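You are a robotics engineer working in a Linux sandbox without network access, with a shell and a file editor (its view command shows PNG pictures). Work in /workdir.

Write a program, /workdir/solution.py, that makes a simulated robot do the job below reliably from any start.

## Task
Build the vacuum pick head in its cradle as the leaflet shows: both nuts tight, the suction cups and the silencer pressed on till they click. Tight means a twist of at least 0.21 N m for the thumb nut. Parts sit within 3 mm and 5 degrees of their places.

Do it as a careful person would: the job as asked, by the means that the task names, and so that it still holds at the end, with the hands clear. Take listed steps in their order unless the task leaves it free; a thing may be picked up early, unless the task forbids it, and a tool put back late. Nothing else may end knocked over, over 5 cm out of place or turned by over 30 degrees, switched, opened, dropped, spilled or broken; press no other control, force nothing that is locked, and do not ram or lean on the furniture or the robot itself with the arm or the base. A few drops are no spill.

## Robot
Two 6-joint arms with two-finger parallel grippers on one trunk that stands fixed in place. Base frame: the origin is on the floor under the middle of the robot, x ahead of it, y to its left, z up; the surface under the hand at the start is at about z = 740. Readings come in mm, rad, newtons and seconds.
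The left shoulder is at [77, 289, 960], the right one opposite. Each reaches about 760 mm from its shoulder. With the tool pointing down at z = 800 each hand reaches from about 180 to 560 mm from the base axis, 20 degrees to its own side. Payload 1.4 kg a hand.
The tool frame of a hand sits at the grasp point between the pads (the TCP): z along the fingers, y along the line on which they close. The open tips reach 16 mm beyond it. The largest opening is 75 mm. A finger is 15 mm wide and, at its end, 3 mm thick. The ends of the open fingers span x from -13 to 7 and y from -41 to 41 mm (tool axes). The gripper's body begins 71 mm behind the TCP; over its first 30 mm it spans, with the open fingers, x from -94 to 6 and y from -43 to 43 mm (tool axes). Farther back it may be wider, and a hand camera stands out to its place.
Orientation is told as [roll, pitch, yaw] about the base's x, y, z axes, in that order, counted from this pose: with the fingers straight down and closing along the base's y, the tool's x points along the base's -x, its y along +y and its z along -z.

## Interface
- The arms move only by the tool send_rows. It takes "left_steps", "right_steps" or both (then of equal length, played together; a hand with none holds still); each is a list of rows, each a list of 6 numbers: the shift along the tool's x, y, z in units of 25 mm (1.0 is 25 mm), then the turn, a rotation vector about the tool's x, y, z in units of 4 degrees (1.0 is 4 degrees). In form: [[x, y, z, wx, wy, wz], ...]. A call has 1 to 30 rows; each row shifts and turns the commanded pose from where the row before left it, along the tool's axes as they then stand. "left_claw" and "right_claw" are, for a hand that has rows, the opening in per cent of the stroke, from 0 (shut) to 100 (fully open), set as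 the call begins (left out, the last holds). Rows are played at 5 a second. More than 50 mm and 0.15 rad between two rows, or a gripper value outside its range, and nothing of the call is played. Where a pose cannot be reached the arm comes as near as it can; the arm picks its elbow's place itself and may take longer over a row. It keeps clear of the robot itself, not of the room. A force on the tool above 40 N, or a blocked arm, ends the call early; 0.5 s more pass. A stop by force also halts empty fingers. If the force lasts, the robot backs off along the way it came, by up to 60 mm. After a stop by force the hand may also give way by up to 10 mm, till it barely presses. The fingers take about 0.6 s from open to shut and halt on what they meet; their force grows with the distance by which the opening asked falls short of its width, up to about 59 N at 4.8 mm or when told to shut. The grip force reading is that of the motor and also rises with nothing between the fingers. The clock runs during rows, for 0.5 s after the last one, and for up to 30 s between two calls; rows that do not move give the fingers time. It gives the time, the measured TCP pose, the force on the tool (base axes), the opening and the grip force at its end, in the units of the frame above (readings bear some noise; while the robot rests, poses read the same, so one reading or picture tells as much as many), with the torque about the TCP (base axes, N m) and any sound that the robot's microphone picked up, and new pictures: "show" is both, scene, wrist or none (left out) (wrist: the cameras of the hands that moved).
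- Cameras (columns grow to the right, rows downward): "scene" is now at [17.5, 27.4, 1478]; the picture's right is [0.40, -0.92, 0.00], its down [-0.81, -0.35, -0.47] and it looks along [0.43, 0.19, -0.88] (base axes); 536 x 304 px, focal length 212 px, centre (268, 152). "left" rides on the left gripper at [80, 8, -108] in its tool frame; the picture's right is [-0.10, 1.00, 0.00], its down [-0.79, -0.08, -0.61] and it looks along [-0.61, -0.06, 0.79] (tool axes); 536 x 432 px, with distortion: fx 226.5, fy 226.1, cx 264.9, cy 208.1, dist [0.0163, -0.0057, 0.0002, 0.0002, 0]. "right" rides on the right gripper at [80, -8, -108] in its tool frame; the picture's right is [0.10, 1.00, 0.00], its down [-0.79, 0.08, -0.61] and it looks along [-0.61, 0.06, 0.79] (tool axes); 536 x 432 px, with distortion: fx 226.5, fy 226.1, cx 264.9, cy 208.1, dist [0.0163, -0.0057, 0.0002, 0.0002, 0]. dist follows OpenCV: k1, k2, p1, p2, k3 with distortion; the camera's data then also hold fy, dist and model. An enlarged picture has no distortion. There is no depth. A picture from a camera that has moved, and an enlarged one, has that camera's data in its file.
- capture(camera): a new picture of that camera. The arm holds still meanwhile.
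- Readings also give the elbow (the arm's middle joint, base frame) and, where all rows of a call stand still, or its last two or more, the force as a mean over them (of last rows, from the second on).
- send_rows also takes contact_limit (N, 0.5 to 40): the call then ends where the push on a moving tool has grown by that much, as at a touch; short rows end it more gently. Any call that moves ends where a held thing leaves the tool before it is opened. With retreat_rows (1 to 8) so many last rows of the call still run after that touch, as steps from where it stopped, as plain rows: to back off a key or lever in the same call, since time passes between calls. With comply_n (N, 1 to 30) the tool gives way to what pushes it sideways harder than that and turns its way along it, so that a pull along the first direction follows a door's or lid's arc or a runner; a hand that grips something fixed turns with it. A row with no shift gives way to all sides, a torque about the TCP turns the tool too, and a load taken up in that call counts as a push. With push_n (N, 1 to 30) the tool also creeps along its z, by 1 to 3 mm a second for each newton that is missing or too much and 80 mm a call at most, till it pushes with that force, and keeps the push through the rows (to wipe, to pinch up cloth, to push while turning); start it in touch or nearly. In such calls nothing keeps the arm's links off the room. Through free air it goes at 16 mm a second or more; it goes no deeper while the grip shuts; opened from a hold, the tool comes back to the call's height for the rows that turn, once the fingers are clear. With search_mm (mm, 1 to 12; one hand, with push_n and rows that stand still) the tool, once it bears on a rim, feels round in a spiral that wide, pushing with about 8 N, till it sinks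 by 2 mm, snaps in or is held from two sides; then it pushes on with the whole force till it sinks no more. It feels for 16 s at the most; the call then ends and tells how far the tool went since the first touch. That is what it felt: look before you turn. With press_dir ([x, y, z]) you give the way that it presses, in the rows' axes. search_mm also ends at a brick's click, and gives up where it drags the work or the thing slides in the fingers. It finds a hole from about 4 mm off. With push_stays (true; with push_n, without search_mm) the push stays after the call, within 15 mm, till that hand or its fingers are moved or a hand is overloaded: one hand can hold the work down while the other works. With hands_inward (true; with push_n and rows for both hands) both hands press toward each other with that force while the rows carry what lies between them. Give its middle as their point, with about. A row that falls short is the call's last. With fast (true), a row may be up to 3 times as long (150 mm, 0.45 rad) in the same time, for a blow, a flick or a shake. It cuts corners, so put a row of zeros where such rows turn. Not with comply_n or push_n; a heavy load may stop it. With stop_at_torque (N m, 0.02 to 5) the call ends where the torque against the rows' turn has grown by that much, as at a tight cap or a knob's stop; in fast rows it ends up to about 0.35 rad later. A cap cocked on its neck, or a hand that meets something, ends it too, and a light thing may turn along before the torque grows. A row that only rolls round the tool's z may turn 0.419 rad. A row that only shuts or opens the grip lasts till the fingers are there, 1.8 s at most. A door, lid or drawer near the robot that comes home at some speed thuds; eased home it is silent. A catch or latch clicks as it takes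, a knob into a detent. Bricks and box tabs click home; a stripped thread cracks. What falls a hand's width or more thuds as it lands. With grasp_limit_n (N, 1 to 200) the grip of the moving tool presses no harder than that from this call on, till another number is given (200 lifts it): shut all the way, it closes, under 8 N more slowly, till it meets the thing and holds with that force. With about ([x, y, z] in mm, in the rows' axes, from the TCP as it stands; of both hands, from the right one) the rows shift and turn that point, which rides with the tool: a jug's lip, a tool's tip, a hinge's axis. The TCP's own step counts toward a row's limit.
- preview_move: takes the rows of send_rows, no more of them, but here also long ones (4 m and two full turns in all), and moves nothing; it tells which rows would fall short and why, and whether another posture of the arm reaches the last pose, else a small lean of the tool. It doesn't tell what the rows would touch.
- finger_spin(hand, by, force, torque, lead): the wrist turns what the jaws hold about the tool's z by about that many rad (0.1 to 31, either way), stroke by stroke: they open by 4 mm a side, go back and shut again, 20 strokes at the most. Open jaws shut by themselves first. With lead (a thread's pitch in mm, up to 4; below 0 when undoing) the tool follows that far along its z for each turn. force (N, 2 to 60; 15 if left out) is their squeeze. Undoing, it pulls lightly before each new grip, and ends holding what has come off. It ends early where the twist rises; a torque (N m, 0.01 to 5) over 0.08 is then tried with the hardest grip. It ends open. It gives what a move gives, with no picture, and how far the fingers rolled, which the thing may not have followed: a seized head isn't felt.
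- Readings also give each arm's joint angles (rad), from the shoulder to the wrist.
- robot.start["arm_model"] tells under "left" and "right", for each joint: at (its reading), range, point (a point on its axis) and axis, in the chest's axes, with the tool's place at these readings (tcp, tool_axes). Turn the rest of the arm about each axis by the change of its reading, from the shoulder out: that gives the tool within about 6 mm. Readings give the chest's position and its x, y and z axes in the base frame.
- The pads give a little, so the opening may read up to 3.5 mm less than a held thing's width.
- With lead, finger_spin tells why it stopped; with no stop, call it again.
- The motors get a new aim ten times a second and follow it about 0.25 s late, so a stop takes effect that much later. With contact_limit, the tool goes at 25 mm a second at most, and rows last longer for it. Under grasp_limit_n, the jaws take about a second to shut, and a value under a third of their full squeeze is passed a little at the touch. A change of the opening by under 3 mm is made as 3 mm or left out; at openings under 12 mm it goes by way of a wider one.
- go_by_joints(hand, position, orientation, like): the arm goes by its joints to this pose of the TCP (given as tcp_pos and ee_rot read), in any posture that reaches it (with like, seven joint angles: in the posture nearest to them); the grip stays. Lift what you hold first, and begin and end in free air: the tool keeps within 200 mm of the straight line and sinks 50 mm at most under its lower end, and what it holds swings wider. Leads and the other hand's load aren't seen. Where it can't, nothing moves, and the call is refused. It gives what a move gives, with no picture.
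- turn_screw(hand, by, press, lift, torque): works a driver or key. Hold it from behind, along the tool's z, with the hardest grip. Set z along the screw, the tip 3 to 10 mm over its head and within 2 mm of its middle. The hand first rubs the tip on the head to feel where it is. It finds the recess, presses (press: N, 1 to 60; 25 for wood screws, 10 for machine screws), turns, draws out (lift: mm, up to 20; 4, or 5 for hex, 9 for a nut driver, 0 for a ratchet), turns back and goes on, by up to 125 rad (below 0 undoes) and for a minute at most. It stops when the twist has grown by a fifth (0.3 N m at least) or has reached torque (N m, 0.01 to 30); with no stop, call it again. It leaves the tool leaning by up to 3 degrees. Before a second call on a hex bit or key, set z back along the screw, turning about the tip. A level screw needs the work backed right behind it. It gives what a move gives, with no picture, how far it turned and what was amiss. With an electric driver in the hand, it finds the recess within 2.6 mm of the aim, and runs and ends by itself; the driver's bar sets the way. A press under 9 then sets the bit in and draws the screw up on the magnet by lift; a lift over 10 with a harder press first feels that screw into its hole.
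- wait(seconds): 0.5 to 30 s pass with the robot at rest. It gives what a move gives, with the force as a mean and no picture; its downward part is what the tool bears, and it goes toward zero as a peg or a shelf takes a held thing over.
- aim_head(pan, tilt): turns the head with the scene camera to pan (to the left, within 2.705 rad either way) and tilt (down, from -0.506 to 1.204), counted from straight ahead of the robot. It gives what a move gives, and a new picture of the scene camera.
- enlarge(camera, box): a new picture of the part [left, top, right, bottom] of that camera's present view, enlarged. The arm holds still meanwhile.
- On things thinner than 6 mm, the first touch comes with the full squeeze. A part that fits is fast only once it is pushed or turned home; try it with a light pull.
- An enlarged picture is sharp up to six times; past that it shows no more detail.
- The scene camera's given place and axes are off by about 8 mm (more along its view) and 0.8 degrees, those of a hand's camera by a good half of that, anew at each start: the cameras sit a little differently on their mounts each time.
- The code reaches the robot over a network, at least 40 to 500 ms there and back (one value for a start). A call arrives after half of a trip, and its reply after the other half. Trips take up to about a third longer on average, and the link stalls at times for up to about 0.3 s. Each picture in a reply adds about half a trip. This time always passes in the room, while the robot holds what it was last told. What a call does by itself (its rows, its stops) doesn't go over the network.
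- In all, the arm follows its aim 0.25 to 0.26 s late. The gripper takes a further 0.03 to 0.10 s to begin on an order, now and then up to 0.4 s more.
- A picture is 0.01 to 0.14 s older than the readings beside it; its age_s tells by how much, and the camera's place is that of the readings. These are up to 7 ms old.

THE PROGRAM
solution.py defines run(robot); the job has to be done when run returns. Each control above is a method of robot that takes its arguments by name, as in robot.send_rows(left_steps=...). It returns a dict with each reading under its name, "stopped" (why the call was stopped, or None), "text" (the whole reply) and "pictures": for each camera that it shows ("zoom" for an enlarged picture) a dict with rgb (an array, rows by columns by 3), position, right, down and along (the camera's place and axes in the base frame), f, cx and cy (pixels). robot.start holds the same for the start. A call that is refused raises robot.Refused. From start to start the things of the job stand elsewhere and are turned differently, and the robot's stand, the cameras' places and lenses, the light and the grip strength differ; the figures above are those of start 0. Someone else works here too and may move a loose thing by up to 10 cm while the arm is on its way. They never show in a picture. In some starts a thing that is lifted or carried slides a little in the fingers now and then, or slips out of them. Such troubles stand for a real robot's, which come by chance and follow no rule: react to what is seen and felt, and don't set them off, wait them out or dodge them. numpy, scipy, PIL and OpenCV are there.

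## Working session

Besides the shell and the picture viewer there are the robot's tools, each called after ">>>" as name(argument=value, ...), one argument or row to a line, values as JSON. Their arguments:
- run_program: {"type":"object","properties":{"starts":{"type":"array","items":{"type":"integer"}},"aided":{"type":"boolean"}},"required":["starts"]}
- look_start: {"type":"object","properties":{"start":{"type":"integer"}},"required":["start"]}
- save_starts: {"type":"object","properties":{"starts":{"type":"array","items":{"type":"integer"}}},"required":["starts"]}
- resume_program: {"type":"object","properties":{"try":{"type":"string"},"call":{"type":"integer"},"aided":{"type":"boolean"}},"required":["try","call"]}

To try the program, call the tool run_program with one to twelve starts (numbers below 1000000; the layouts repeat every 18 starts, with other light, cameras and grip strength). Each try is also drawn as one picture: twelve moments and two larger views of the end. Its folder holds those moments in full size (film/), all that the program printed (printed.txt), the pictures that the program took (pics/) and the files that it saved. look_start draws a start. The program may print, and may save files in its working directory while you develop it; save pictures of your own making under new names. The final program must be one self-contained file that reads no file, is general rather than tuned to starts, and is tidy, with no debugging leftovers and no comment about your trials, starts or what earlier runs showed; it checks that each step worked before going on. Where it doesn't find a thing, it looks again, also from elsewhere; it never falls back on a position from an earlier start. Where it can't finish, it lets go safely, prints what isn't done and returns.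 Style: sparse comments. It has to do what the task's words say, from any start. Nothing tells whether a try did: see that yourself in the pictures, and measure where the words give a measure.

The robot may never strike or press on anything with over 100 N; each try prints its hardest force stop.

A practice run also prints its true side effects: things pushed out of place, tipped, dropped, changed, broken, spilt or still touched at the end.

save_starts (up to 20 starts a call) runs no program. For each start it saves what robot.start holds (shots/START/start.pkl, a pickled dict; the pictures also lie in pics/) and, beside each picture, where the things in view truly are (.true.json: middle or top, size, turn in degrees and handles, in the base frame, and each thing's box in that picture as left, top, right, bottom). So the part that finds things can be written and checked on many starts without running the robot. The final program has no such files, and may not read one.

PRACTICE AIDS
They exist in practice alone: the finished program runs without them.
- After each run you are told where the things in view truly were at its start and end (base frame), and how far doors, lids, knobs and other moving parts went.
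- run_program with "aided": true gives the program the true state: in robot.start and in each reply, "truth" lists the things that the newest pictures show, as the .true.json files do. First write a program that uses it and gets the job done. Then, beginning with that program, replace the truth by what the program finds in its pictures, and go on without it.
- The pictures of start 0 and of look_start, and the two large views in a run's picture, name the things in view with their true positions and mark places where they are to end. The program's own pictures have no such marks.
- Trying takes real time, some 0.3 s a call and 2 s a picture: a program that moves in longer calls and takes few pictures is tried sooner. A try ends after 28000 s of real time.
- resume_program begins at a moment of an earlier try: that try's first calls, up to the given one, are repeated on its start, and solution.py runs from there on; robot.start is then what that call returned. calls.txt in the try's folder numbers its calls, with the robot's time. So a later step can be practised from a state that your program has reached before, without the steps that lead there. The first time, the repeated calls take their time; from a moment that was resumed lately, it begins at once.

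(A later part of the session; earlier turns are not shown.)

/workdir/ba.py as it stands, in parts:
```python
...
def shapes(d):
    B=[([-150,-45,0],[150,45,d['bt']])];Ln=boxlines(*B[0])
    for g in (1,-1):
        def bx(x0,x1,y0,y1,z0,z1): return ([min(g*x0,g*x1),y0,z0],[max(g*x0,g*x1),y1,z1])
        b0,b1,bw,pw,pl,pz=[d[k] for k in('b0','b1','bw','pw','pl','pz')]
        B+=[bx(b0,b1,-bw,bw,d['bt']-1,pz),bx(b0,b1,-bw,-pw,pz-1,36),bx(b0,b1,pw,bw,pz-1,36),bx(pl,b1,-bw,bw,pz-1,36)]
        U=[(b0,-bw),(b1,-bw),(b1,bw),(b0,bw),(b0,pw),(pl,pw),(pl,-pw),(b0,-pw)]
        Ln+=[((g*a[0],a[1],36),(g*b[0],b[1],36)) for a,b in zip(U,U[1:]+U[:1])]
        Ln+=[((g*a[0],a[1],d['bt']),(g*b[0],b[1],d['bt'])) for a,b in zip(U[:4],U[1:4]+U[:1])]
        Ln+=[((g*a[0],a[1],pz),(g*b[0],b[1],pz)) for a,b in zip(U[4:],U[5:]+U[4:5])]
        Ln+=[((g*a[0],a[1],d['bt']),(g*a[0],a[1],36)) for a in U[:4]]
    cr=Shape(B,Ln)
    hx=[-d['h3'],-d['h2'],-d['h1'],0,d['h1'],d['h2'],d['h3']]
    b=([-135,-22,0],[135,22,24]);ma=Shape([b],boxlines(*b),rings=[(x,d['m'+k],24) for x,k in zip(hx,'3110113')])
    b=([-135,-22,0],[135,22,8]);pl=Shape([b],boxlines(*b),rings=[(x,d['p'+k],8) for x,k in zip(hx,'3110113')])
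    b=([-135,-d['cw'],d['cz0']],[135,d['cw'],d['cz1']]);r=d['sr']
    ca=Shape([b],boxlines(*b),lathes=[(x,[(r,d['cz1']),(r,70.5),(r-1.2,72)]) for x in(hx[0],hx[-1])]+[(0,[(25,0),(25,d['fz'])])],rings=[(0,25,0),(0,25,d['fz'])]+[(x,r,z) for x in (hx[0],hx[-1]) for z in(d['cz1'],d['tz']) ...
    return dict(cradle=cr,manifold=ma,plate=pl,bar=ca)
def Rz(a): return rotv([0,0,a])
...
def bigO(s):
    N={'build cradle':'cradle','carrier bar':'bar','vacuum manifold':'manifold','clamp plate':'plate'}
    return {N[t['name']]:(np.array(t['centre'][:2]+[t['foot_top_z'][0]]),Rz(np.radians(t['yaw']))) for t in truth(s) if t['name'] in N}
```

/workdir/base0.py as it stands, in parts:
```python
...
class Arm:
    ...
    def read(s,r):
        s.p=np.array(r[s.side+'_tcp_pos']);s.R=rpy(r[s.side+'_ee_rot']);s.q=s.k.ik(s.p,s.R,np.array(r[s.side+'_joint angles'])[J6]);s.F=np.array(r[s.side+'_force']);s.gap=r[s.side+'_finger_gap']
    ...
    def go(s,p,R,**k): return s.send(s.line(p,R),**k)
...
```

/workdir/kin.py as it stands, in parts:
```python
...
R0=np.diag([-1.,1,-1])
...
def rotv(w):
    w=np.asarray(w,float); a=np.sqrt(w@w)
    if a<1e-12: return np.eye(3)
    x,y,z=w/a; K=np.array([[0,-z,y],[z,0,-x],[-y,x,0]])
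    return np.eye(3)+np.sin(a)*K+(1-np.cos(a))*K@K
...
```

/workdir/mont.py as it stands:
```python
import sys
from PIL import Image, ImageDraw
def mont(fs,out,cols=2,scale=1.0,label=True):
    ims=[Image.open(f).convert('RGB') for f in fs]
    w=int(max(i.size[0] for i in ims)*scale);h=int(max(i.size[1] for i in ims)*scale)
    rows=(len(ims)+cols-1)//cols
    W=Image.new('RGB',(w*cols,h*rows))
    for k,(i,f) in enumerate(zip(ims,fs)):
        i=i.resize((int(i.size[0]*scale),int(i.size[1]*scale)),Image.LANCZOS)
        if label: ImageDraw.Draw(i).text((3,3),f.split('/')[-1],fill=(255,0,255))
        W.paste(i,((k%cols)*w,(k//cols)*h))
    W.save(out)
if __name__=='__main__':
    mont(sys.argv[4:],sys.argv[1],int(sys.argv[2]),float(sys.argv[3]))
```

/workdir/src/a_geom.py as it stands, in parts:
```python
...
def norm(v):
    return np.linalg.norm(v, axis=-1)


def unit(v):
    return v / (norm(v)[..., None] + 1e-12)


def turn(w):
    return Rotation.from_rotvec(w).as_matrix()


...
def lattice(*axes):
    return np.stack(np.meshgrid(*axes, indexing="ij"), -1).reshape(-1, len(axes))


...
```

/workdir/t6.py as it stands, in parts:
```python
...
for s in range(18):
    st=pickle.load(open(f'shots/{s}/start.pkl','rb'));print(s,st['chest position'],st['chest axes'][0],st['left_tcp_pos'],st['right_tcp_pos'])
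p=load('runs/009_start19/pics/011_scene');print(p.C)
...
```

View /workdir/tmp/a.png

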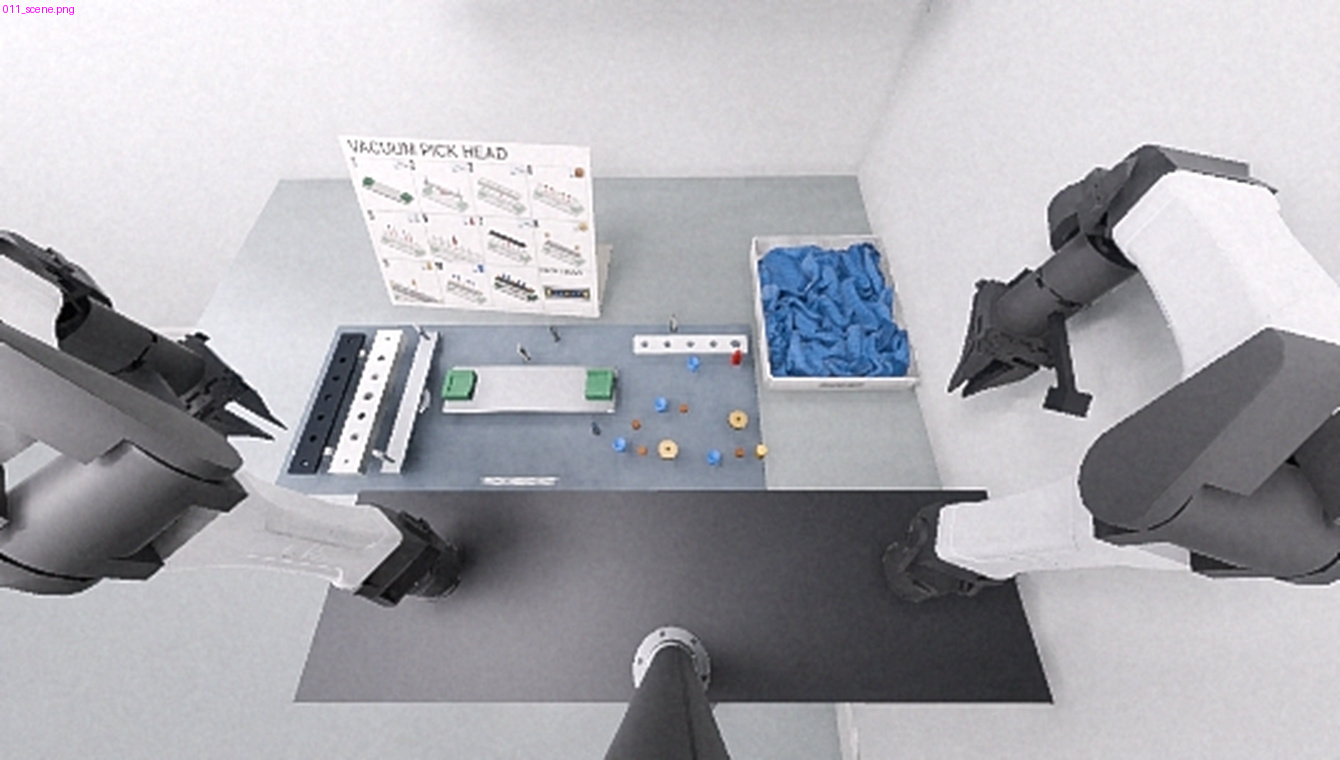

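```bash
cd /workdir/src && cat > b_shapes.py <<'E'


# ---------------------------------------------------------------- shapes

TABLE, MAT = 740.0, 746.0
PORTS, STUDS = (-76.0, -38.0, 38.0, 76.0), (-118.0, 118.0)


def box(lo, hi):
    return lattice(*zip(lo, hi)).astype(float)


def box_lines(v):
    return [(v[i], v[i + k]) for i in range(8) for k in (1, 2, 4) if not i & k]


def chain(points):
    return list(zip(points, points[1:]))


def loop(points, z):
    return chain([(x, y, z) for x, y in points + points[:1]])


def along(a, b, step):
    a, b = np.array(a, float), np.array(b, float)
    n = max(1, round(norm(b - a) / step))
    return a + (np.arange(n)[:, None] + 0.5) / n * (b - a), np.tile((b - a) / n, (n, 1))


def around(x, r, z, step):
    n = max(12, round(2 * np.pi * r / step))
    a = np.arange(n) * 2 * np.pi / n
    out = np.c_[np.cos(a), np.sin(a), 0 * a]
    return r * out + [x, 0, z], np.cross(UP, out) * 2 * np.pi * r / n


class Shape:
    """Convex solids and turned profiles (x, [(r, z), ...]), with the lines and rings that show on them."""

    def __init__(self, solids=(), lines=(), lathes=(), rings=(), step=2.07, fine=0.83):
        self.solids = [np.array(v, float) for v in solids]
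        self.planes = [np.unique(ConvexHull(v).equations.round(6), axis=0) for v in self.solids]
        self.lathes = [(x, np.array(p, float)) for x, p in lathes]
        marks = [along(a, b, step) for a, b in lines] + [around(*ring, fine) for ring in rings]
        self.marks = [np.vstack([np.zeros((0, 3))] + [m[k] for m in marks]) for k in (0, 1)]
        self.cones = np.array([(x, *a, *b) for x, p in self.lathes for a, b in chain(p) if b[1] > a[1]]).reshape(-1, 5)
        flanks = [np.hstack(along(c[:3], c[[0, 3, 4]], fine * 0.7)) for c in self.cones]
        self.flanks = np.vstack([np.zeros((0, 6))] + flanks)
        self.corners = np.vstack(self.solids + [around(x, r, z, 4)[0] for x, p in self.lathes for r, z in p])
        self.lo, self.hi = self.corners.min(0), self.corners.max(0)

    def edges(self, eye):
        """Points of the outline as seen from the eye, and the piece of outline that each stands for."""
        x, r, z, _, dr, dz = self.flanks.T
        c = (r + dr * (eye[2] - z) / dz) / (np.hypot(eye[0] - x, eye[1]) + 1e-9)
        P, T = [self.marks[0]], [self.marks[1]]
        for side in (1, -1):
            a = np.arctan2(eye[1], eye[0] - x) + side * np.arccos(np.clip(c, -1, 1))
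            P.append(np.c_[x + r * np.cos(a), r * np.sin(a), z])
            T.append(np.c_[dr * np.cos(a), dr * np.sin(a), dz] * (np.abs(c) < 0.97)[:, None])
        return np.vstack(P), np.vstack(T)

    def hides(self, P, eye):
        far = norm(eye - P)
        D = (eye - P) / far[:, None] + 1e-9
        a, b = (self.lo - P) / D, (self.hi - P) / D
        i = np.flatnonzero(np.minimum(np.maximum(a, b).min(1), far) > np.maximum(np.minimum(a, b).max(1), 0.3))
        hidden = np.zeros(len(P), bool)
        P, D = P[i], D[i]
        for planes in self.planes:
            rate = D @ planes[:, :3].T
            t = -(P @ planes[:, :3].T + planes[:, 3] + 0.1) / rate
            hidden[i] |= np.where(rate > 0, t, 1e9).min(1) > np.where(rate < 0, t, 0.6).max(1)
        if len(self.cones):
            x, r0, z0, r1, z1 = self.cones.T
            (px, py, pz), (dx, dy, dz) = P.T[:, :, None], D.T[:, :, None]
            a, b, k = (z0 - pz) / dz, (z1 - pz) / dz, (r1 - r0) / (z1 - z0)
            t0, t1 = np.maximum(np.minimum(a, b), 0.3), np.maximum(a, b)
            r, dr, px = r0 - 0.05 + k * (pz - z0), k * dz, px - x
            A, B, C = dx * dx + dy * dy - dr * dr, px * dx + py * dy - r * dr, px * px + py * py - r * r
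            for t in (t0, t1, np.clip(-B / A, t0, t1)):
                hidden[i] |= ((t1 > t0) & (A * t * t + 2 * B * t + C < 0)).any(1)
        return hidden

    def distance(self, P):
        d = [(P @ planes[:, :3].T + planes[:, 3]).max(-1) for planes in self.planes]
        for x, r0, z0, r1, z1 in self.cones:
            side = np.hypot(P[..., 0] - x, P[..., 1]) - max(r0, r1)
            d.append(np.maximum(side, np.maximum(z0 - P[..., 2], P[..., 2] - z1)))
        return np.min(d, 0)


def turned(profile, rings, bores=()):
    return Shape(lathes=[(0, profile)], rings=[(0, *profile[i]) for i in rings] + [(0, *b) for b in bores])


def slab(length, width, height, holes=(), step=2.07):
    v = box((-length / 2, -width / 2, 0), (length / 2, width / 2, height))
    return Shape([v], box_lines(v), rings=[(x, r, height) for x, r in holes], step=step)


def bored(centre, port, stud):
    return [(0, centre)] + [(x, port) for x in PORTS] + [(x, stud) for x in STUDS]


def cradle_shape(base=10.0, inner=100.3, outer=146.0, half=25.8, pocket=15.8, end=135.8, floor=30.0, top=36.0):
    solids = [box((-150, -45, 0), (150, 45, base))]
    lines = box_lines(solids[0])
    for s in (1, -1):
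        a, b, e = s * inner, s * outer, s * end
        solids += [box((a, -half, 1), (b, half, floor)), box((e, -half, 1), (b, half, top)),
                   box((a, -half, 1), (b, -pocket, top)), box((a, pocket, 1), (b, half, top))]
        block = [(a, -half), (b, -half), (b, half), (a, half)]
        hollow = [(a, pocket), (e, pocket), (e, -pocket), (a, -pocket)]
        lines += loop(block + hollow, top) + loop(block, base) + loop(hollow, floor)
        lines += [((x, y, base), (x, y, top)) for x, y in block]
    return Shape(solids, lines)


def bar_shape(under=14.0, top=22.0, half=15.0, stud=3.9, foot=5.7, tip=72.0, crown=2.7, chamfer=1.5):
    v = box((-135, -half, under), (135, half, top))
    studs = [(x, [(stud, top), (stud, tip - chamfer), (crown, tip)]) for x in STUDS]
    rings = [(0, 25, 0), (0, 25, foot)] + [(x, *ring) for x in STUDS for ring in ((stud, top), (crown, tip))]
    return Shape([v], box_lines(v), studs + [(0, [(25, 0), (25, foot)])], rings)


def leaflet_shape(half=210.0, back=80.0, height=290.0):
    face = [(-half, 0, 0), (half, 0, 0), (half, back, height), (-half, back, height)]
    return Shape([face + [(-half, 190, 0), (half, 190, 0)]], chain(face + face[:1]), step=6.1)


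def basket_shape(length=170.0, width=135.0, height=50.0, wall=8.0):
    lines = []
    for x, y in ((length, width), (length - wall, width - wall)):
        for s in (1, -1):
            lines += [((20 - x, s * y, height), (x - 20, s * y, height)), ((s * x, 20 - y, height), (s * x, y - 20, height))]
    return Shape([box((-length, -width, 0), (length, width, height))], lines, step=6.1)


def finger_shape(front=6.0, back=-4.5, tip=3.0, knee=-5.0, thick=7.0, slant=-26.0, fore=6.0):
    """The finger on the +y side, shut."""
    end = [(x, y, 16) for x in (front, back) for y in (0, tip)]
    middle = [(fore, 0, knee), (fore, thick, knee), (slant, 0, knee), (slant, thick + 5, knee)]
    root = [(6, 0, -50), (6, 33, -50), (-72, 0, -50), (-72, 33, -50)]
    base = [(x, y, -72) for x in (-30, -94) for y in (0, 33)]
    lines = [(end[1], middle[1]), (end[2], middle[2]), (end[0], middle[0]), (end[0], end[2]), (end[0], (front, tip - 0.8, 16))]
    return Shape([end + middle, middle + root, root + base], lines, step=0.43)


SHAPES = {
    "mat": slab(805, 330, MAT - TABLE, step=6.1),
    "rack": slab(210, 35, 12, [(x, 7.5) for x in (-84, -42, 0, 42)] + [(84, 9.5)]),
    "leaflet": leaflet_shape(),
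    "basket": basket_shape(),
    "cradle": cradle_shape(),
    "bar": bar_shape(),
    "manifold": slab(270, 44, 24, bored(9.25, 7.25, 4.5)),
    "plate": slab(270, 44, 8, bored(6.5, 5.6, 4.5)),
    "filter": turned([(5.8, 0), (6.8, 1.2), (6.8, 8.8), (5.8, 10)], (0, 1, 2, 3)),
    "stem": turned([(5.8, 0), (6.8, 1.2), (6.8, 10), (5, 10), (5, 39), (4, 40), (2.5, 40), (2.5, 44), (3, 46), (1.5, 49)],
                   (0, 1, 2, 5, 9)),
    "cartridge": turned([(7.8, 0), (8.8, 1.2), (8.8, 20), (6, 20), (6, 37), (5, 38), (2.5, 38), (2.5, 42), (3, 44), (1.5, 47)],
                        (0, 1, 2, 5, 9)),
    "nut": turned([(8, 0), (8, 5), (15, 5), (15, 16)], (0, 2, 3), [(4, 16)]),
    "silencer": turned([(7.5, 0), (7.5, 12), (6.8, 14), (7.5, 17), (6.8, 20), (7.5, 23), (7.5, 25), (6.5, 26)], (0, 6, 7)),
    "cup": turned([(7.5, 0), (7.5, 11), (10, 13), (7.5, 15), (10, 17.5), (7.5, 20), (10, 24)], (0, 2, 4, 6)),
    "finger": finger_shape(),
    "palm": Shape([box((-94, -45, -125), (6, 45, -62))]),
    "stand": Shape([box((-200, -495, 850), (155, 467, 895))]),
}
LONG = ("cradle", "bar", "manifold", "plate")
SMALL = {"filter": 4, "stem": 4, "cartridge": 1, "nut": 2, "silencer": 1, "cup": 4}


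class Thing:
    def __init__(self, kind, p, R=np.eye(3)):
        self.kind, self.shape, self.p, self.R = kind, SHAPES[kind], np.array(p, float), R
        self.match = 0.0
        self.seen = 0.0

    def world(self, P):
        return np.asarray(P) @ self.R.T + self.p

    def local(self, P):
        return (P - self.p) @ self.R

    def move(self, shift, rotation, centre):
        self.p, self.R = centre + rotation @ (self.p - centre) + shift, rotation @ self.R

    def copy(self):
        return Thing(self.kind, self.p, self.R)

    @property
    def axis(self):
        return self.R[:, 2]

    @property
    def height(self):
        return self.shape.hi[2]

    @property
    def middle(self):
        return self.p + self.axis * self.height / 2
E
cat > c_vision.py <<'E'


# ---------------------------------------------------------------- fitting shapes to pictures

class View:
    def __init__(self, picture):
        self.rgb = np.ascontiguousarray(picture["rgb"], np.uint8)
        self.size = np.array(self.rgb.shape[1::-1])
        self.f = np.array([picture["f"], picture.get("fy", picture["f"])])
        self.centre = np.array([picture["cx"], picture["cy"]]) - 0.5
        self.k1, self.k2 = picture["dist"][:2] if picture.get("dist") is not None else (0.0, 0.0)
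        self.p = np.array(picture["position"], float)
        self.R = Rotation.from_matrix(np.array([picture[k] for k in ("right", "down", "along")]).T).as_matrix()
        self.blurred = {}

    move = Thing.move

    def project(self, P):
        X = (P - self.p) @ self.R
        x = X[..., :2] / np.maximum(X[..., 2:], 1.0)
        if self.k1:
            r2 = np.minimum((x * x).sum(-1, keepdims=True), 3.0)
            x = x * (1 + r2 * (self.k1 + r2 * self.k2))
        return self.centre + self.f * x

    def ray(self, uv):
        x = x0 = (np.asarray(uv, float) - self.centre) / self.f
        for _ in range(3):
            r2 = np.minimum((x * x).sum(-1, keepdims=True), 3.0)
            x = x0 / (1 + r2 * (self.k1 + r2 * self.k2))
        return x @ self.R[:, :2].T + self.R[:, 2]

    def at_height(self, uv, z):
        d = self.ray(uv)
        return self.p + d * (z - self.p[2]) / np.minimum(d[..., 2:], -1e-3)

    def scale(self, P):
        """Pixels per mm at P."""
        return self.f[0] / np.maximum((P - self.p) @ self.R[:, 2], 1.0)

    def shows(self, P, border=3):
        uv = self.project(P)
        return ((uv > border) & (uv < self.size - 1 - border)).all(-1) & ((P - self.p) @ self.R[:, 2] > 25)

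    def sample(self, uv, blur=0.7):
        blur = 0.7 * 1.5 ** round(np.log(max(blur, 0.7) / 0.7) / np.log(1.5))
        if blur not in self.blurred:
            self.blurred[blur] = cv2.GaussianBlur(self.rgb.astype(np.float32), (0, 0), blur)
        n = uv.size // 2
        at = np.zeros((n // 1024 + 1, 1024, 2), np.float32)
        at.reshape(-1, 2)[:n] = uv.reshape(-1, 2)
        values = cv2.remap(self.blurred[blur], at, None, cv2.INTER_LINEAR, borderMode=cv2.BORDER_REPLICATE)
        return values.reshape(-1, 3)[:n].reshape(uv.shape[:-1] + (3,))

    def edginess(self, uv, normal, blur):
        """0..1: how much the picture looks like an edge with this normal."""
        n = normal * max(blur, 0.8)
        across, lengthwise = (norm(self.sample(uv + d, blur) - self.sample(uv - d, blur)) for d in (n, n[..., ::-1] * [-1, 1]))
        return np.maximum(across - lengthwise, 0) / (across + lengthwise + 8)


def unhidden(view, P, blockers):
    i = np.flatnonzero(view.shows(P))
    for b in blockers:
        if len(i):
            i = i[~b.shape.hides(b.local(P[i]), b.local(view.p))]
    return i


def outline(view, things, blockers, spacing=3.0):
    """Visible outline points, their tangents and their owners, a few pixels apart."""
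    parts = []
    for k, t in enumerate(things):
        P, T = t.shape.edges(t.local(view.p))
        P, T = t.world(P), T @ t.R.T
        length = np.cumsum(norm(view.project(P + T / 2) - view.project(P - T / 2)) * view.shows(P))
        keep = np.diff(length // spacing, prepend=0) > 0
        parts.append((P[keep], T[keep], np.full(keep.sum(), k)))
    P, T, owner = (np.concatenate(a) for a in zip(*parts))
    i = unhidden(view, P, list(things) + [b for b in blockers if b not in things])
    return P[i], unit(T[i]), owner[i]


def normals(view, P, T):
    uv = view.project(P)
    return uv, unit(view.project(P + 0.1 * T) - uv)[..., ::-1] * [-1, 1]


def nearest_edges(view, uv, n, reach):
    """Offset along each normal to the likeliest edge, and that edge's strength."""
    step = max(0.5, reach / 8)
    s = np.arange(-round(reach / step) - 2, round(reach / step) + 3) * step
    at = uv[:, None] + s[:, None] * n[:, None]
    t = n[:, None, ::-1] * [-1, 1]
    v = sum(view.sample(at + k * t, step) for k in (-1.2, 0, 1.2)) / 3
    g = norm(v[:, 2:] - v[:, :-2])
    a, b, c, s = g[:, :-2], g[:, 1:-1], g[:, 2:], s[2:-2]
    score = ((b >= a) & (b > c)) * b / (b + 10) * np.exp(-(s / reach) ** 2)
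    at = np.arange(len(uv)), score.argmax(1)
    a, b, c = a[at], b[at], c[at]
    return s[at[1]] + step * np.clip(0.5 * (a - c) / np.minimum(a - 2 * b + c, -1e-6), -1, 1), b * (score[at] > 0)


def rate(view, P, T, moves, centre, blur, most=240):
    """How well an outline fits after each move (shift, turn about the centre); poor moves drop out early."""
    order = np.random.default_rng(0).permutation(len(P))[:most]
    score, alive = np.zeros(len(moves)), np.arange(len(moves))
    for n in (24, 80, most) if len(moves) > 500 else (most,):
        i = order[:n]
        score[:] = 0
        for part in np.array_split(alive, len(alive) * n // 200000 + 1):
            Q = turn(moves[part, 3:]).transpose(0, 2, 1)
            X = (P[i] - centre) @ Q + centre + moves[part, None, :3]
            score[part] = (view.edginess(*normals(view, X, T[i] @ Q), blur) * view.shows(X)).sum(1) / max(len(i), 1)
        alive = np.argsort(-score)[:max(200, len(alive) // 6)]
    return score


class Freedom:
    """Things (or views) that may move as one, and the spread of that move: three shifts, three turns."""

    def __init__(self, members, centre, spread, axes=np.eye(3)):
        self.members, self.centre = members, np.array(centre, float)
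        self.basis = np.kron(np.eye(2), axes) * np.array(spread, float)
        self.used = np.zeros(6)

    def apply(self, x):
        self.used += x
        m = self.basis @ x
        for member in self.members:
            member.move(m[:3], turn(m[3:]), self.centre)
        self.centre = self.centre + m[:3]


def refine(views, things, blockers, freedoms, reach=2.0, rounds=6):
    """Pulls outlines onto the edges within reach (mm); leaves each thing's share of matched outline in .match."""
    for fraction in np.geomspace(1, min(1.0, 0.5 / reach), rounds):
        rows, errors, weights, widths, owners, hits = [], [], [], [], [], []
        for view in views:
            P, T, owner = outline(view, things, blockers)
            if not len(P):
                continue
            uv, n = normals(view, P, T)
            scale = np.median(view.scale(P))
            L = np.clip(reach * fraction * scale, 2.0, 30.0)
            s, strength = nearest_edges(view, uv, n, L)
            g = np.stack([((view.project(P + 0.01 * e) - uv) * n).sum(1) * 100 for e in np.eye(3)], 1)
            J = []
            for f in freedoms:
                sign = np.array([t in f.members for t in things], float)[owner] - (view in f.members)
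                J.append(sign[:, None] * np.c_[g, np.cross(P - f.centre, g)] @ f.basis)
            sigma = np.hypot(0.6, 0.25 * scale)
            rows.append(np.hstack(J) / sigma)
            errors.append(s / sigma)
            weights.append(strength / (strength + 4) * (strength > 1.5))
            widths.append(np.full(len(s), 0.5 * L / sigma))
            owners.append(owner)
            hits.append(strength > 2)
        if not rows:
            for t in things:
                t.match = t.seen = 0.0
            return 0.0
        J, e, w0, width, owner, hit = (np.concatenate(a) for a in (rows, errors, weights, widths, owners, hits))
        used = np.concatenate([f.used for f in freedoms])
        x = np.zeros(len(used))
        for k in (2, 1.4, 1, 0.8, 0.7, 0.7):
            w = w0 / (1 + ((e - J @ x) / (k * width)) ** 2) ** 2
            x = np.linalg.solve(J.T @ (J * w[:, None]) + np.eye(len(x)), J.T @ (w * e) - used)
        for f, part in zip(freedoms, x.reshape(-1, 6)):
            f.apply(part)
    hit &= np.abs(e - J @ x) < 1.2
    for k, t in enumerate(things):
        t.seen = (owner == k).sum()
        t.match = hit[owner == k].sum() / max(t.seen, 8)
    return hit.mean()


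def snap(view, things, blockers, freedom, ranges, step):
    """Tries a grid of moves (ranges: shifts in mm and turns along the freedom's axes) and takes the best."""
    P, T, _ = outline(view, things, blockers)
    if len(P) < 10:
        return 0.0
    lever = np.percentile(norm(P - freedom.centre), 80)
    steps = [step] * 3 + [1.5 * step / lever] * 3
    grid = lattice(*[np.arange(-round(r / s), round(r / s) + 1) * s for r, s in zip(ranges, steps)])
    axes = unit(freedom.basis.T)
    moves = grid @ axes
    score = rate(view, P, T, moves, freedom.centre, 0.55 * step * np.median(view.scale(P)))
    best = (score * (1 - 0.05 * ((grid / np.maximum(ranges, 1e-9)) ** 2).sum(1))).argmax()
    shift, Q = moves[best, :3], turn(moves[best, 3:])
    for member in freedom.members:
        if view in freedom.members:
            member.move(-shift, Q.T, freedom.centre + shift)
        else:
            member.move(shift, Q, freedom.centre)
    if view not in freedom.members:
        freedom.centre = freedom.centre + shift
    return score[best]
E
cd /workdir && cat > dev.py <<'E'
import glob,json,pickle,sys,time,os
from PIL import Image
for _f in sorted(glob.glob('/workdir/src/[a-z]_*.py')): exec(compile(open(_f).read(),_f,'exec'))
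np.set_printoptions(suppress=True,linewidth=200,precision=3)
def picture(f):
    f=f[:-4] if f.endswith('.png') else f
    d=json.load(open(f+'.json'));d['rgb']=np.array(Image.open(f+'.png').convert('RGB'));return d
def load(f): return View(picture(f))
def rpy(r): return Rotation.from_euler('xyz',r).as_matrix()@DOWNWARD
def draw(view,things,blockers=(),k=1,spacing=4,col=(255,0,255)):
    im=cv2.resize(view.rgb,None,fx=k,fy=k,interpolation=cv2.INTER_CUBIC if k>=1 else cv2.INTER_AREA)
    if things:
      for u,v in view.project(outline(view,things,blockers,spacing/k)[0]): cv2.circle(im,(int(((u+.5)*k-.5)*16),int(((v+.5)*k-.5)*16)),7,col,-1,cv2.LINE_AA,4)
    return im
def grid(ims,cols,out='tmp/a.png'):
    h=max(i.shape[0] for i in ims);w=max(i.shape[1] for i in ims);W=np.zeros((h*((len(ims)+cols-1)//cols),w*cols,3),np.uint8)
    for k,i in enumerate(ims):W[k//cols*h:k//cols*h+i.shape[0],k%cols*w:k%cols*w+i.shape[1]]=i
    Image.fromarray(W).save(out)
def label(im,s):
    im=np.ascontiguousarray(im);cv2.putText(im,str(s),(4,16),0,0.55,(255,0,0),2);return im
def truth(s):
    th={}
    for c in ['scene','left','right']:
        for t in json.load(open(f'shots/{s%18}/pics/000_{c}.true.json'))['things']: th[(t['name'],tuple(t['centre']))]=t
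    return list(th.values())
NAMES={'build cradle':'cradle','carrier bar':'bar','vacuum manifold':'manifold','clamp plate':'plate','bronze filter':'filter','cup stem':'stem','venturi cartridge':'cartridge','suction cup':'cup','thumb nut':'nut','silencer':'silencer'}
def rundir(s): return sorted(glob.glob(f'runs/*_start{s}'))[-1]
def fitshape(kind,make,x,cases,iters=4,reach=0.8,free=None,prior=0.5,quiet=False):
    """cases: (views,things,blockers,freedom_maker). Joint fit of shape parameters with poses eliminated."""
    x=np.array(x,float);free=list(range(len(x))) if free is None else free
    for it in range(iters):
        S=make(x);Sd=[make(x+1e-4*np.eye(len(x))[k]) for k in free];SHAPES[kind]=S;n=len(free);A=np.eye(n)*prior;b=np.zeros(n);ms=[]
        for views,things,blockers,fr in cases:
            for t in things:t.shape=SHAPES[t.kind]
            F=fr() if callable(fr) else fr
            ms.append(refine(views,things,blockers,F,reach,2));Js=[];es=[]
            for v in views:
                for t in things:
                    eye=t.local(v.p);P0,T=t.shape.edges(eye);P=t.world(P0);i=unhidden(v,P,list(things)+list(blockers));i=i[norm(T[i])>0]
                    if not len(i):continue
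                    P=P[i];T=T[i]@t.R.T;uv,nn=normals(v,P,unit(T));sc=np.median(v.scale(P));L=max(2,reach*sc);s,g=nearest_edges(v,uv,nn,L)
                    G=np.stack([((v.project(P+0.01*e)-uv)*nn).sum(1)*100 for e in np.eye(3)],1);J=np.zeros((len(P),n))
                    if t.kind==kind:
                        for k,Sk in enumerate(Sd):
                            Q=Sk.edges(eye)[0]
                            if len(Q)==len(P0):J[:,k]=(((Q-P0)[i]@t.R.T)*G).sum(1)*1e4
                    J=np.hstack([J]+[((t in f.members)-(v in f.members))*np.c_[G,np.cross(P-f.centre,G)]@f.basis for f in F])
                    w=np.sqrt(g/(g+4)*(g>1.5)*np.minimum(1,norm(T)*sc/3))/(1+(s/(0.5*L))**2)/np.hypot(.6,.25*sc);Js.append(J*w[:,None]);es.append(s*w)
            if not Js:continue
            J=np.vstack(Js);e=np.concatenate(es);H=J.T@J;h=J.T@e;h[n:]-=np.concatenate([f.used for f in F]);K=H[:n,n:]@np.linalg.inv(H[n:,n:]+np.eye(len(h)-n))
            A+=H[:n,:n]-K@H[n:,:n];b+=h[:n]-K@h[n:]
        x[free]+=np.linalg.solve(A,b)
    SHAPES[kind]=make(x)
    for c in cases:
        for t in c[1]:t.shape=SHAPES[t.kind]
    if not quiet:print(kind,x.round(2).tolist(),'sd',np.sqrt(np.diag(np.linalg.inv(A))).round(2),'match',np.round([np.min(ms),np.mean(ms)],2))
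    return x
E
cat > t8.py <<'E'
from dev import *
def fingers(gap): return [Thing('finger',[0,s*gap/2,0],np.diag([1.,s,1])) for s in (1,-1)]
cases=[];info=[]
for s in (19,20,21,22,23,24,25,27,28,29,33,35):
    LOG=pickle.load(open(rundir(s)+'/log.pkl','rb'))
    for side in('left','right'):
        Z=[e for e in LOG if e.get('tag')=='f' and e['side']==side];views=[];things=[]
        for k,e in enumerate(Z):
            v=View(e['zoom']['pictures']['zoom']);p,R=e['pose'];v.p=R.T@(v.p-p);v.R=R.T@v.R
            off=np.array([0,2000.*k,0]);f=fingers(e['gap'])
            if k==0:
                p0=v.p.copy();R0=v.R.copy();F=Freedom([v],v.p,[6,6,6,.009,.009,.009],v.R);sc=snap(v,f,[],F,[12,12,12,0,0,0],1.0);d=v.p-p0
            else: v.p=p0+d;v.R=R0
            v.p=v.p+off
            for t in f:t.p+=off
            views.append(v);things+=f
        class Fr(Freedom):
            pass
        cases.append((views,things,[],[Freedom(views,p0,[6,6,6,1e-9,1e-9,1e-9])]+[Freedom([v],[0,2000.*k,10],[1e-9]*3+[.009]*3) for k,v in enumerate(views)]));info.append((s,side,p0,sc,[e['gap'] for e in Z]))
        cases[-1][3][0].used[:3]=d/6
pickle.dump(None,open('tmp/x','wb'))
x=fitshape('finger',lambda x:finger_shape(*x),[6,-4.5,3,-5,7,-26,6],cases,6,1.5,free=[1,2,4,5,6])
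x=fitshape('finger',lambda x:finger_shape(*x),x,cases,4,0.6,free=[1,2,4,5,6])
D=np.array([c[0][0].p-i[2] for c,i in zip(cases,info)]);print(D.round(1).T,D.mean(0),D.std(0),info[0],info[1])
grid([draw(v,c[1]) for c in cases[:2] for v in c[0]],3)
E
time python3 t8.py
```

```text
finger [6.0, -5.12, 2.88, -5.0, 6.01, -22.27, 7.19] sd [0.06 0.01 0.02 0.08 0.04] match [0.98 0.99]
finger [6.0, -5.18, 2.92, -5.0, 6.09, -22.38, 7.11] sd [0.06 0.01 0.02 0.08 0.04] match [0.97 0.99]
[[-0.1  1.9 -3.   2.7 -1.3  5.9 -3.4 -0.2  3.1  6.4  3.9  6.8  3.  12.5 -6.3  1.1 -6.2 -1.7  3.2 -0.8 -1.2  7.5 -0.5  1.2]
 [-2.9 -0.1 -3.5  5.   2.9  0.9 -2.8  0.7 -2.3 -3.  -2.7  2.9 -0.3  0.6  2.7 -2.7  1.5 -1.9  4.4 -2.6  0.6 -2.6 -6.4  1.4]
 [ 1.8  7.9  6.2  0.2  3.1 -5.   5.6  4.4  7.1 -1.2  6.9 -1.5 -0.8 -7.   3.7  2.6  7.7  9.6  1.5  4.2  5.  -1.6  7.4  1.4]] [ 1.438 -0.432  2.881] [4.331 2.784 4.18 ] (19, 'left', array([  79.191,    8.639, -108.372]), np.float64(0.7442741990089417), [75.0, 32.9, 13.9]) (19, 'right', array([  80.285,   -8.448, -108.644]), np.float64(0.5948233008384705), [75.0, 32.8, 13.8])
real	0m12.740s
user	0m14.757s
sys	0m0.717s
```

View /workdir/tmp/a.png

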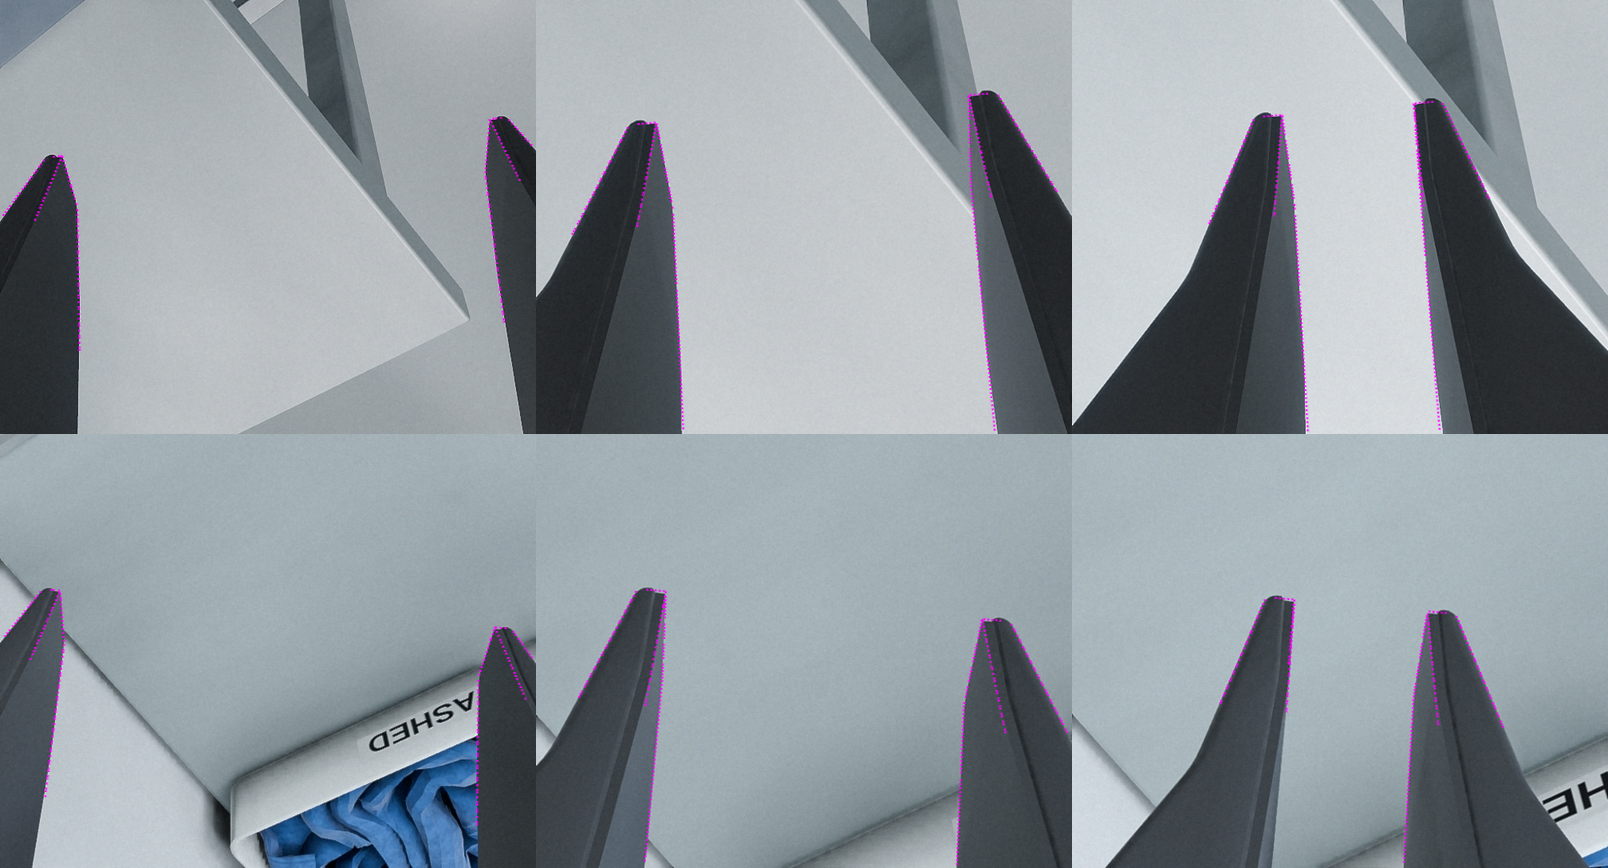

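```bash
cd /workdir && d=runs/005_start12/pics && python3 mont.py tmp/a.png 3 0.8 $d/012_zoom.png $d/013_right.png $d/015_zoom.png $d/016_right.png $d/017_zoom.png $d/019_zoom.png
```

```text
(no output)
```

View /workdir/tmp/a.png

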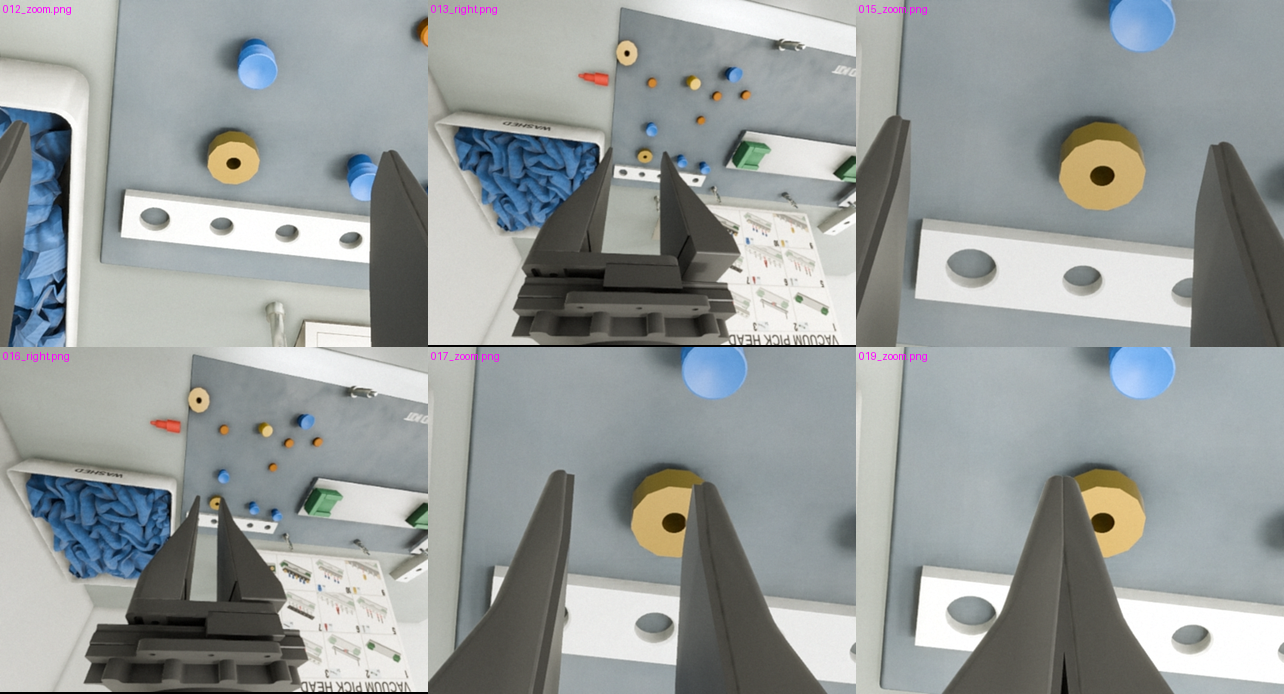

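```bash
cd /workdir && cat > exp.py <<'E'
def run(robot):
    L,R=Arm(robot,'left'),Arm(robot,'right');LOG.append({'start':robot.start})
    R.go([330,-330,990],rpy([0,0,0]))
    Q=np.array([[1.,0,0],[0,0,-1],[0,1,0]]);Q=rotv([0,0,0.5])@Q
    L.go([330,150,1050],rotv([0,0,-1.0])@rpy([0,-0.8,0]))
    for k,(Rm,c) in enumerate(((Q,0),(Q@rotv([0,0,np.pi/2]),0))):
        if k and Rm[2,0]>0: Rm=Q@rotv([0,0,-np.pi/2])
        L.go([300,-60,1100],Rm,claw=30*k)
        r=robot.aim_head(pan=0.0,tilt=1.0);pic=r['pictures']['scene'];LOG.append({'scene':r})
        for P,H in((L.p-L.R[:,2]*80,150),(L.p-L.R[:,2]*10,45)):
            d=P-pic['position'];w=d@pic['along'];u=pic['cx']+pic['f']*(d@pic['right'])/w;v=pic['cy']+pic['f']*(d@pic['down'])/w;h=H*pic['f']/w
            LOG.append({'tile':robot.enlarge(camera='scene',box=[u-h*1.76,v-h,u+h*1.76,v+h]),'pose':(L.p,L.R)})
    pickle.dump(LOG,open('log.pkl','wb'))
    print(' '*3000)
E
cat kin.py base0.py exp.py > solution.py
```

```text
(no output)
```

>>> run_program(
  starts=[12],
  aided=true,
)

```text
start 12: the program ran to its end; ended at 15 s after 10 calls; force stops 0; side effects: none; picture: runs/011_start12/film.png
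truly, at the start (base frame, mm): build cradle middle [420.0, 150.0, 764.0], turned -90.0 degrees; carrier bar middle [400.0, 355.0, 782.0], turned 0.0 degrees; vacuum manifold middle [521.0, 432.0, 758.0], turned -6.0 degrees; clamp plate middle [400.0, 505.0, 759.0], turned 0.0 degrees; bronze filter middle [314.0, -33.0, 751.0], turned 159.0 degrees; cup stem middle [597.0, -125.0, 764.0], turned 161.0 degrees; bronze filter middle [369.0, -92.0, 751.0], turned -118.0 degrees; cup stem middle [538.0, 6.0, 770.0], turned 139.0 degrees; bronze filter middle [319.0, -195.0, 751.0], turned 149.0 degrees; cup stem middle [532.0, 199.0, 770.0], turned 18.0 degrees; bronze filter middle [323.0, -81.0, 751.0], turned -168.0 degrees; cup stem middle [239.0, -17.0, 770.0], turned 16.0 degrees; venturi cartridge middle [327.0, -289.0, 749.0], turned 0.0 degrees; suction cup middle [459.0, -103.0, 758.0], turned 22.0 degrees; suction cup middle [286.0, -74.0, 758.0], turned 112.0 degrees; suction cup middle [470.0, -48.0, 758.0], turned 101.0 degrees
truly, at the end (base frame, mm): build cradle middle [420.0, 150.0, 764.0], turned -90.0 degrees; carrier bar middle [400.0, 355.0, 782.0], turned 0.0 degrees; vacuum manifold middle [521.0, 432.0, 758.0], turned -6.0 degrees; clamp plate middle [400.0, 505.0, 759.0], turned 0.0 degrees; bronze filter middle [314.0, -33.0, 751.0], turned 159.0 degrees; cup stem middle [597.0, -125.0, 764.0], turned 161.0 degrees; bronze filter middle [369.0, -92.0, 751.0], turned -118.0 degrees; cup stem middle [538.0, 6.0, 770.0], turned 139.0 degrees; bronze filter middle [319.0, -195.0, 751.0], turned 149.0 degrees; cup stem middle [532.0, 199.0, 770.0], turned 18.0 degrees; bronze filter middle [323.0, -81.0, 751.0], turned -168.0 degrees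; cup stem middle [239.0, -17.0, 770.0], turned 16.0 degrees; venturi cartridge middle [327.0, -289.0, 749.0], turned 0.0 degrees; suction cup middle [459.0, -103.0, 758.0], turned 22.0 degrees; suction cup middle [286.0, -74.0, 758.0], turned 112.0 degrees; suction cup middle [470.0, -48.0, 758.0], turned 101.0 degrees
```

```bash
cd /workdir && cat > t9.py <<'E'
from dev import *
LOG=pickle.load(open('runs/011_start12/log.pkl','rb'));T=[e for e in LOG if 'tile' in e];ims=[]
for k,e in enumerate(T):
    v=View(e['tile']['pictures']['zoom']);p,R=e['pose'];s,x0,z0,st=(2,-150,-230,20) if k%2==0 else (6,-60 if k<2 else -50,-60,10)
    X,Z=np.meshgrid(x0+np.arange(600)/s,z0+np.arange(540)/s);uv=v.project(p+X[...,None]*R[:,k//2]+Z[...,None]*R[:,2]).astype('f')
    im=cv2.remap(v.rgb,uv[...,0],uv[...,1],cv2.INTER_CUBIC);im=(255*(im/255)**.6).astype(np.uint8)
    for a in range(-240,160,st):
        u=(a-x0)*s;w=(a-z0)*s
        if 0<u<600:im[::4,u]=(255,0,0);cv2.putText(im,str(a),(u+2,10),0,.35,(255,0,0))
        if 0<w<540:im[w,::4]=(255,0,0);cv2.putText(im,str(a),(2,w-2),0,.35,(255,0,0))
    ims.append(im);print((v.p-p)@R)
grid(ims,2)
E
python3 t9.py
```

```text
[-212.497  376.442 -181.311]
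[-212.497  376.442 -181.311]
[-387.034 -204.043 -187.258]
[-387.034 -204.043 -187.258]
```

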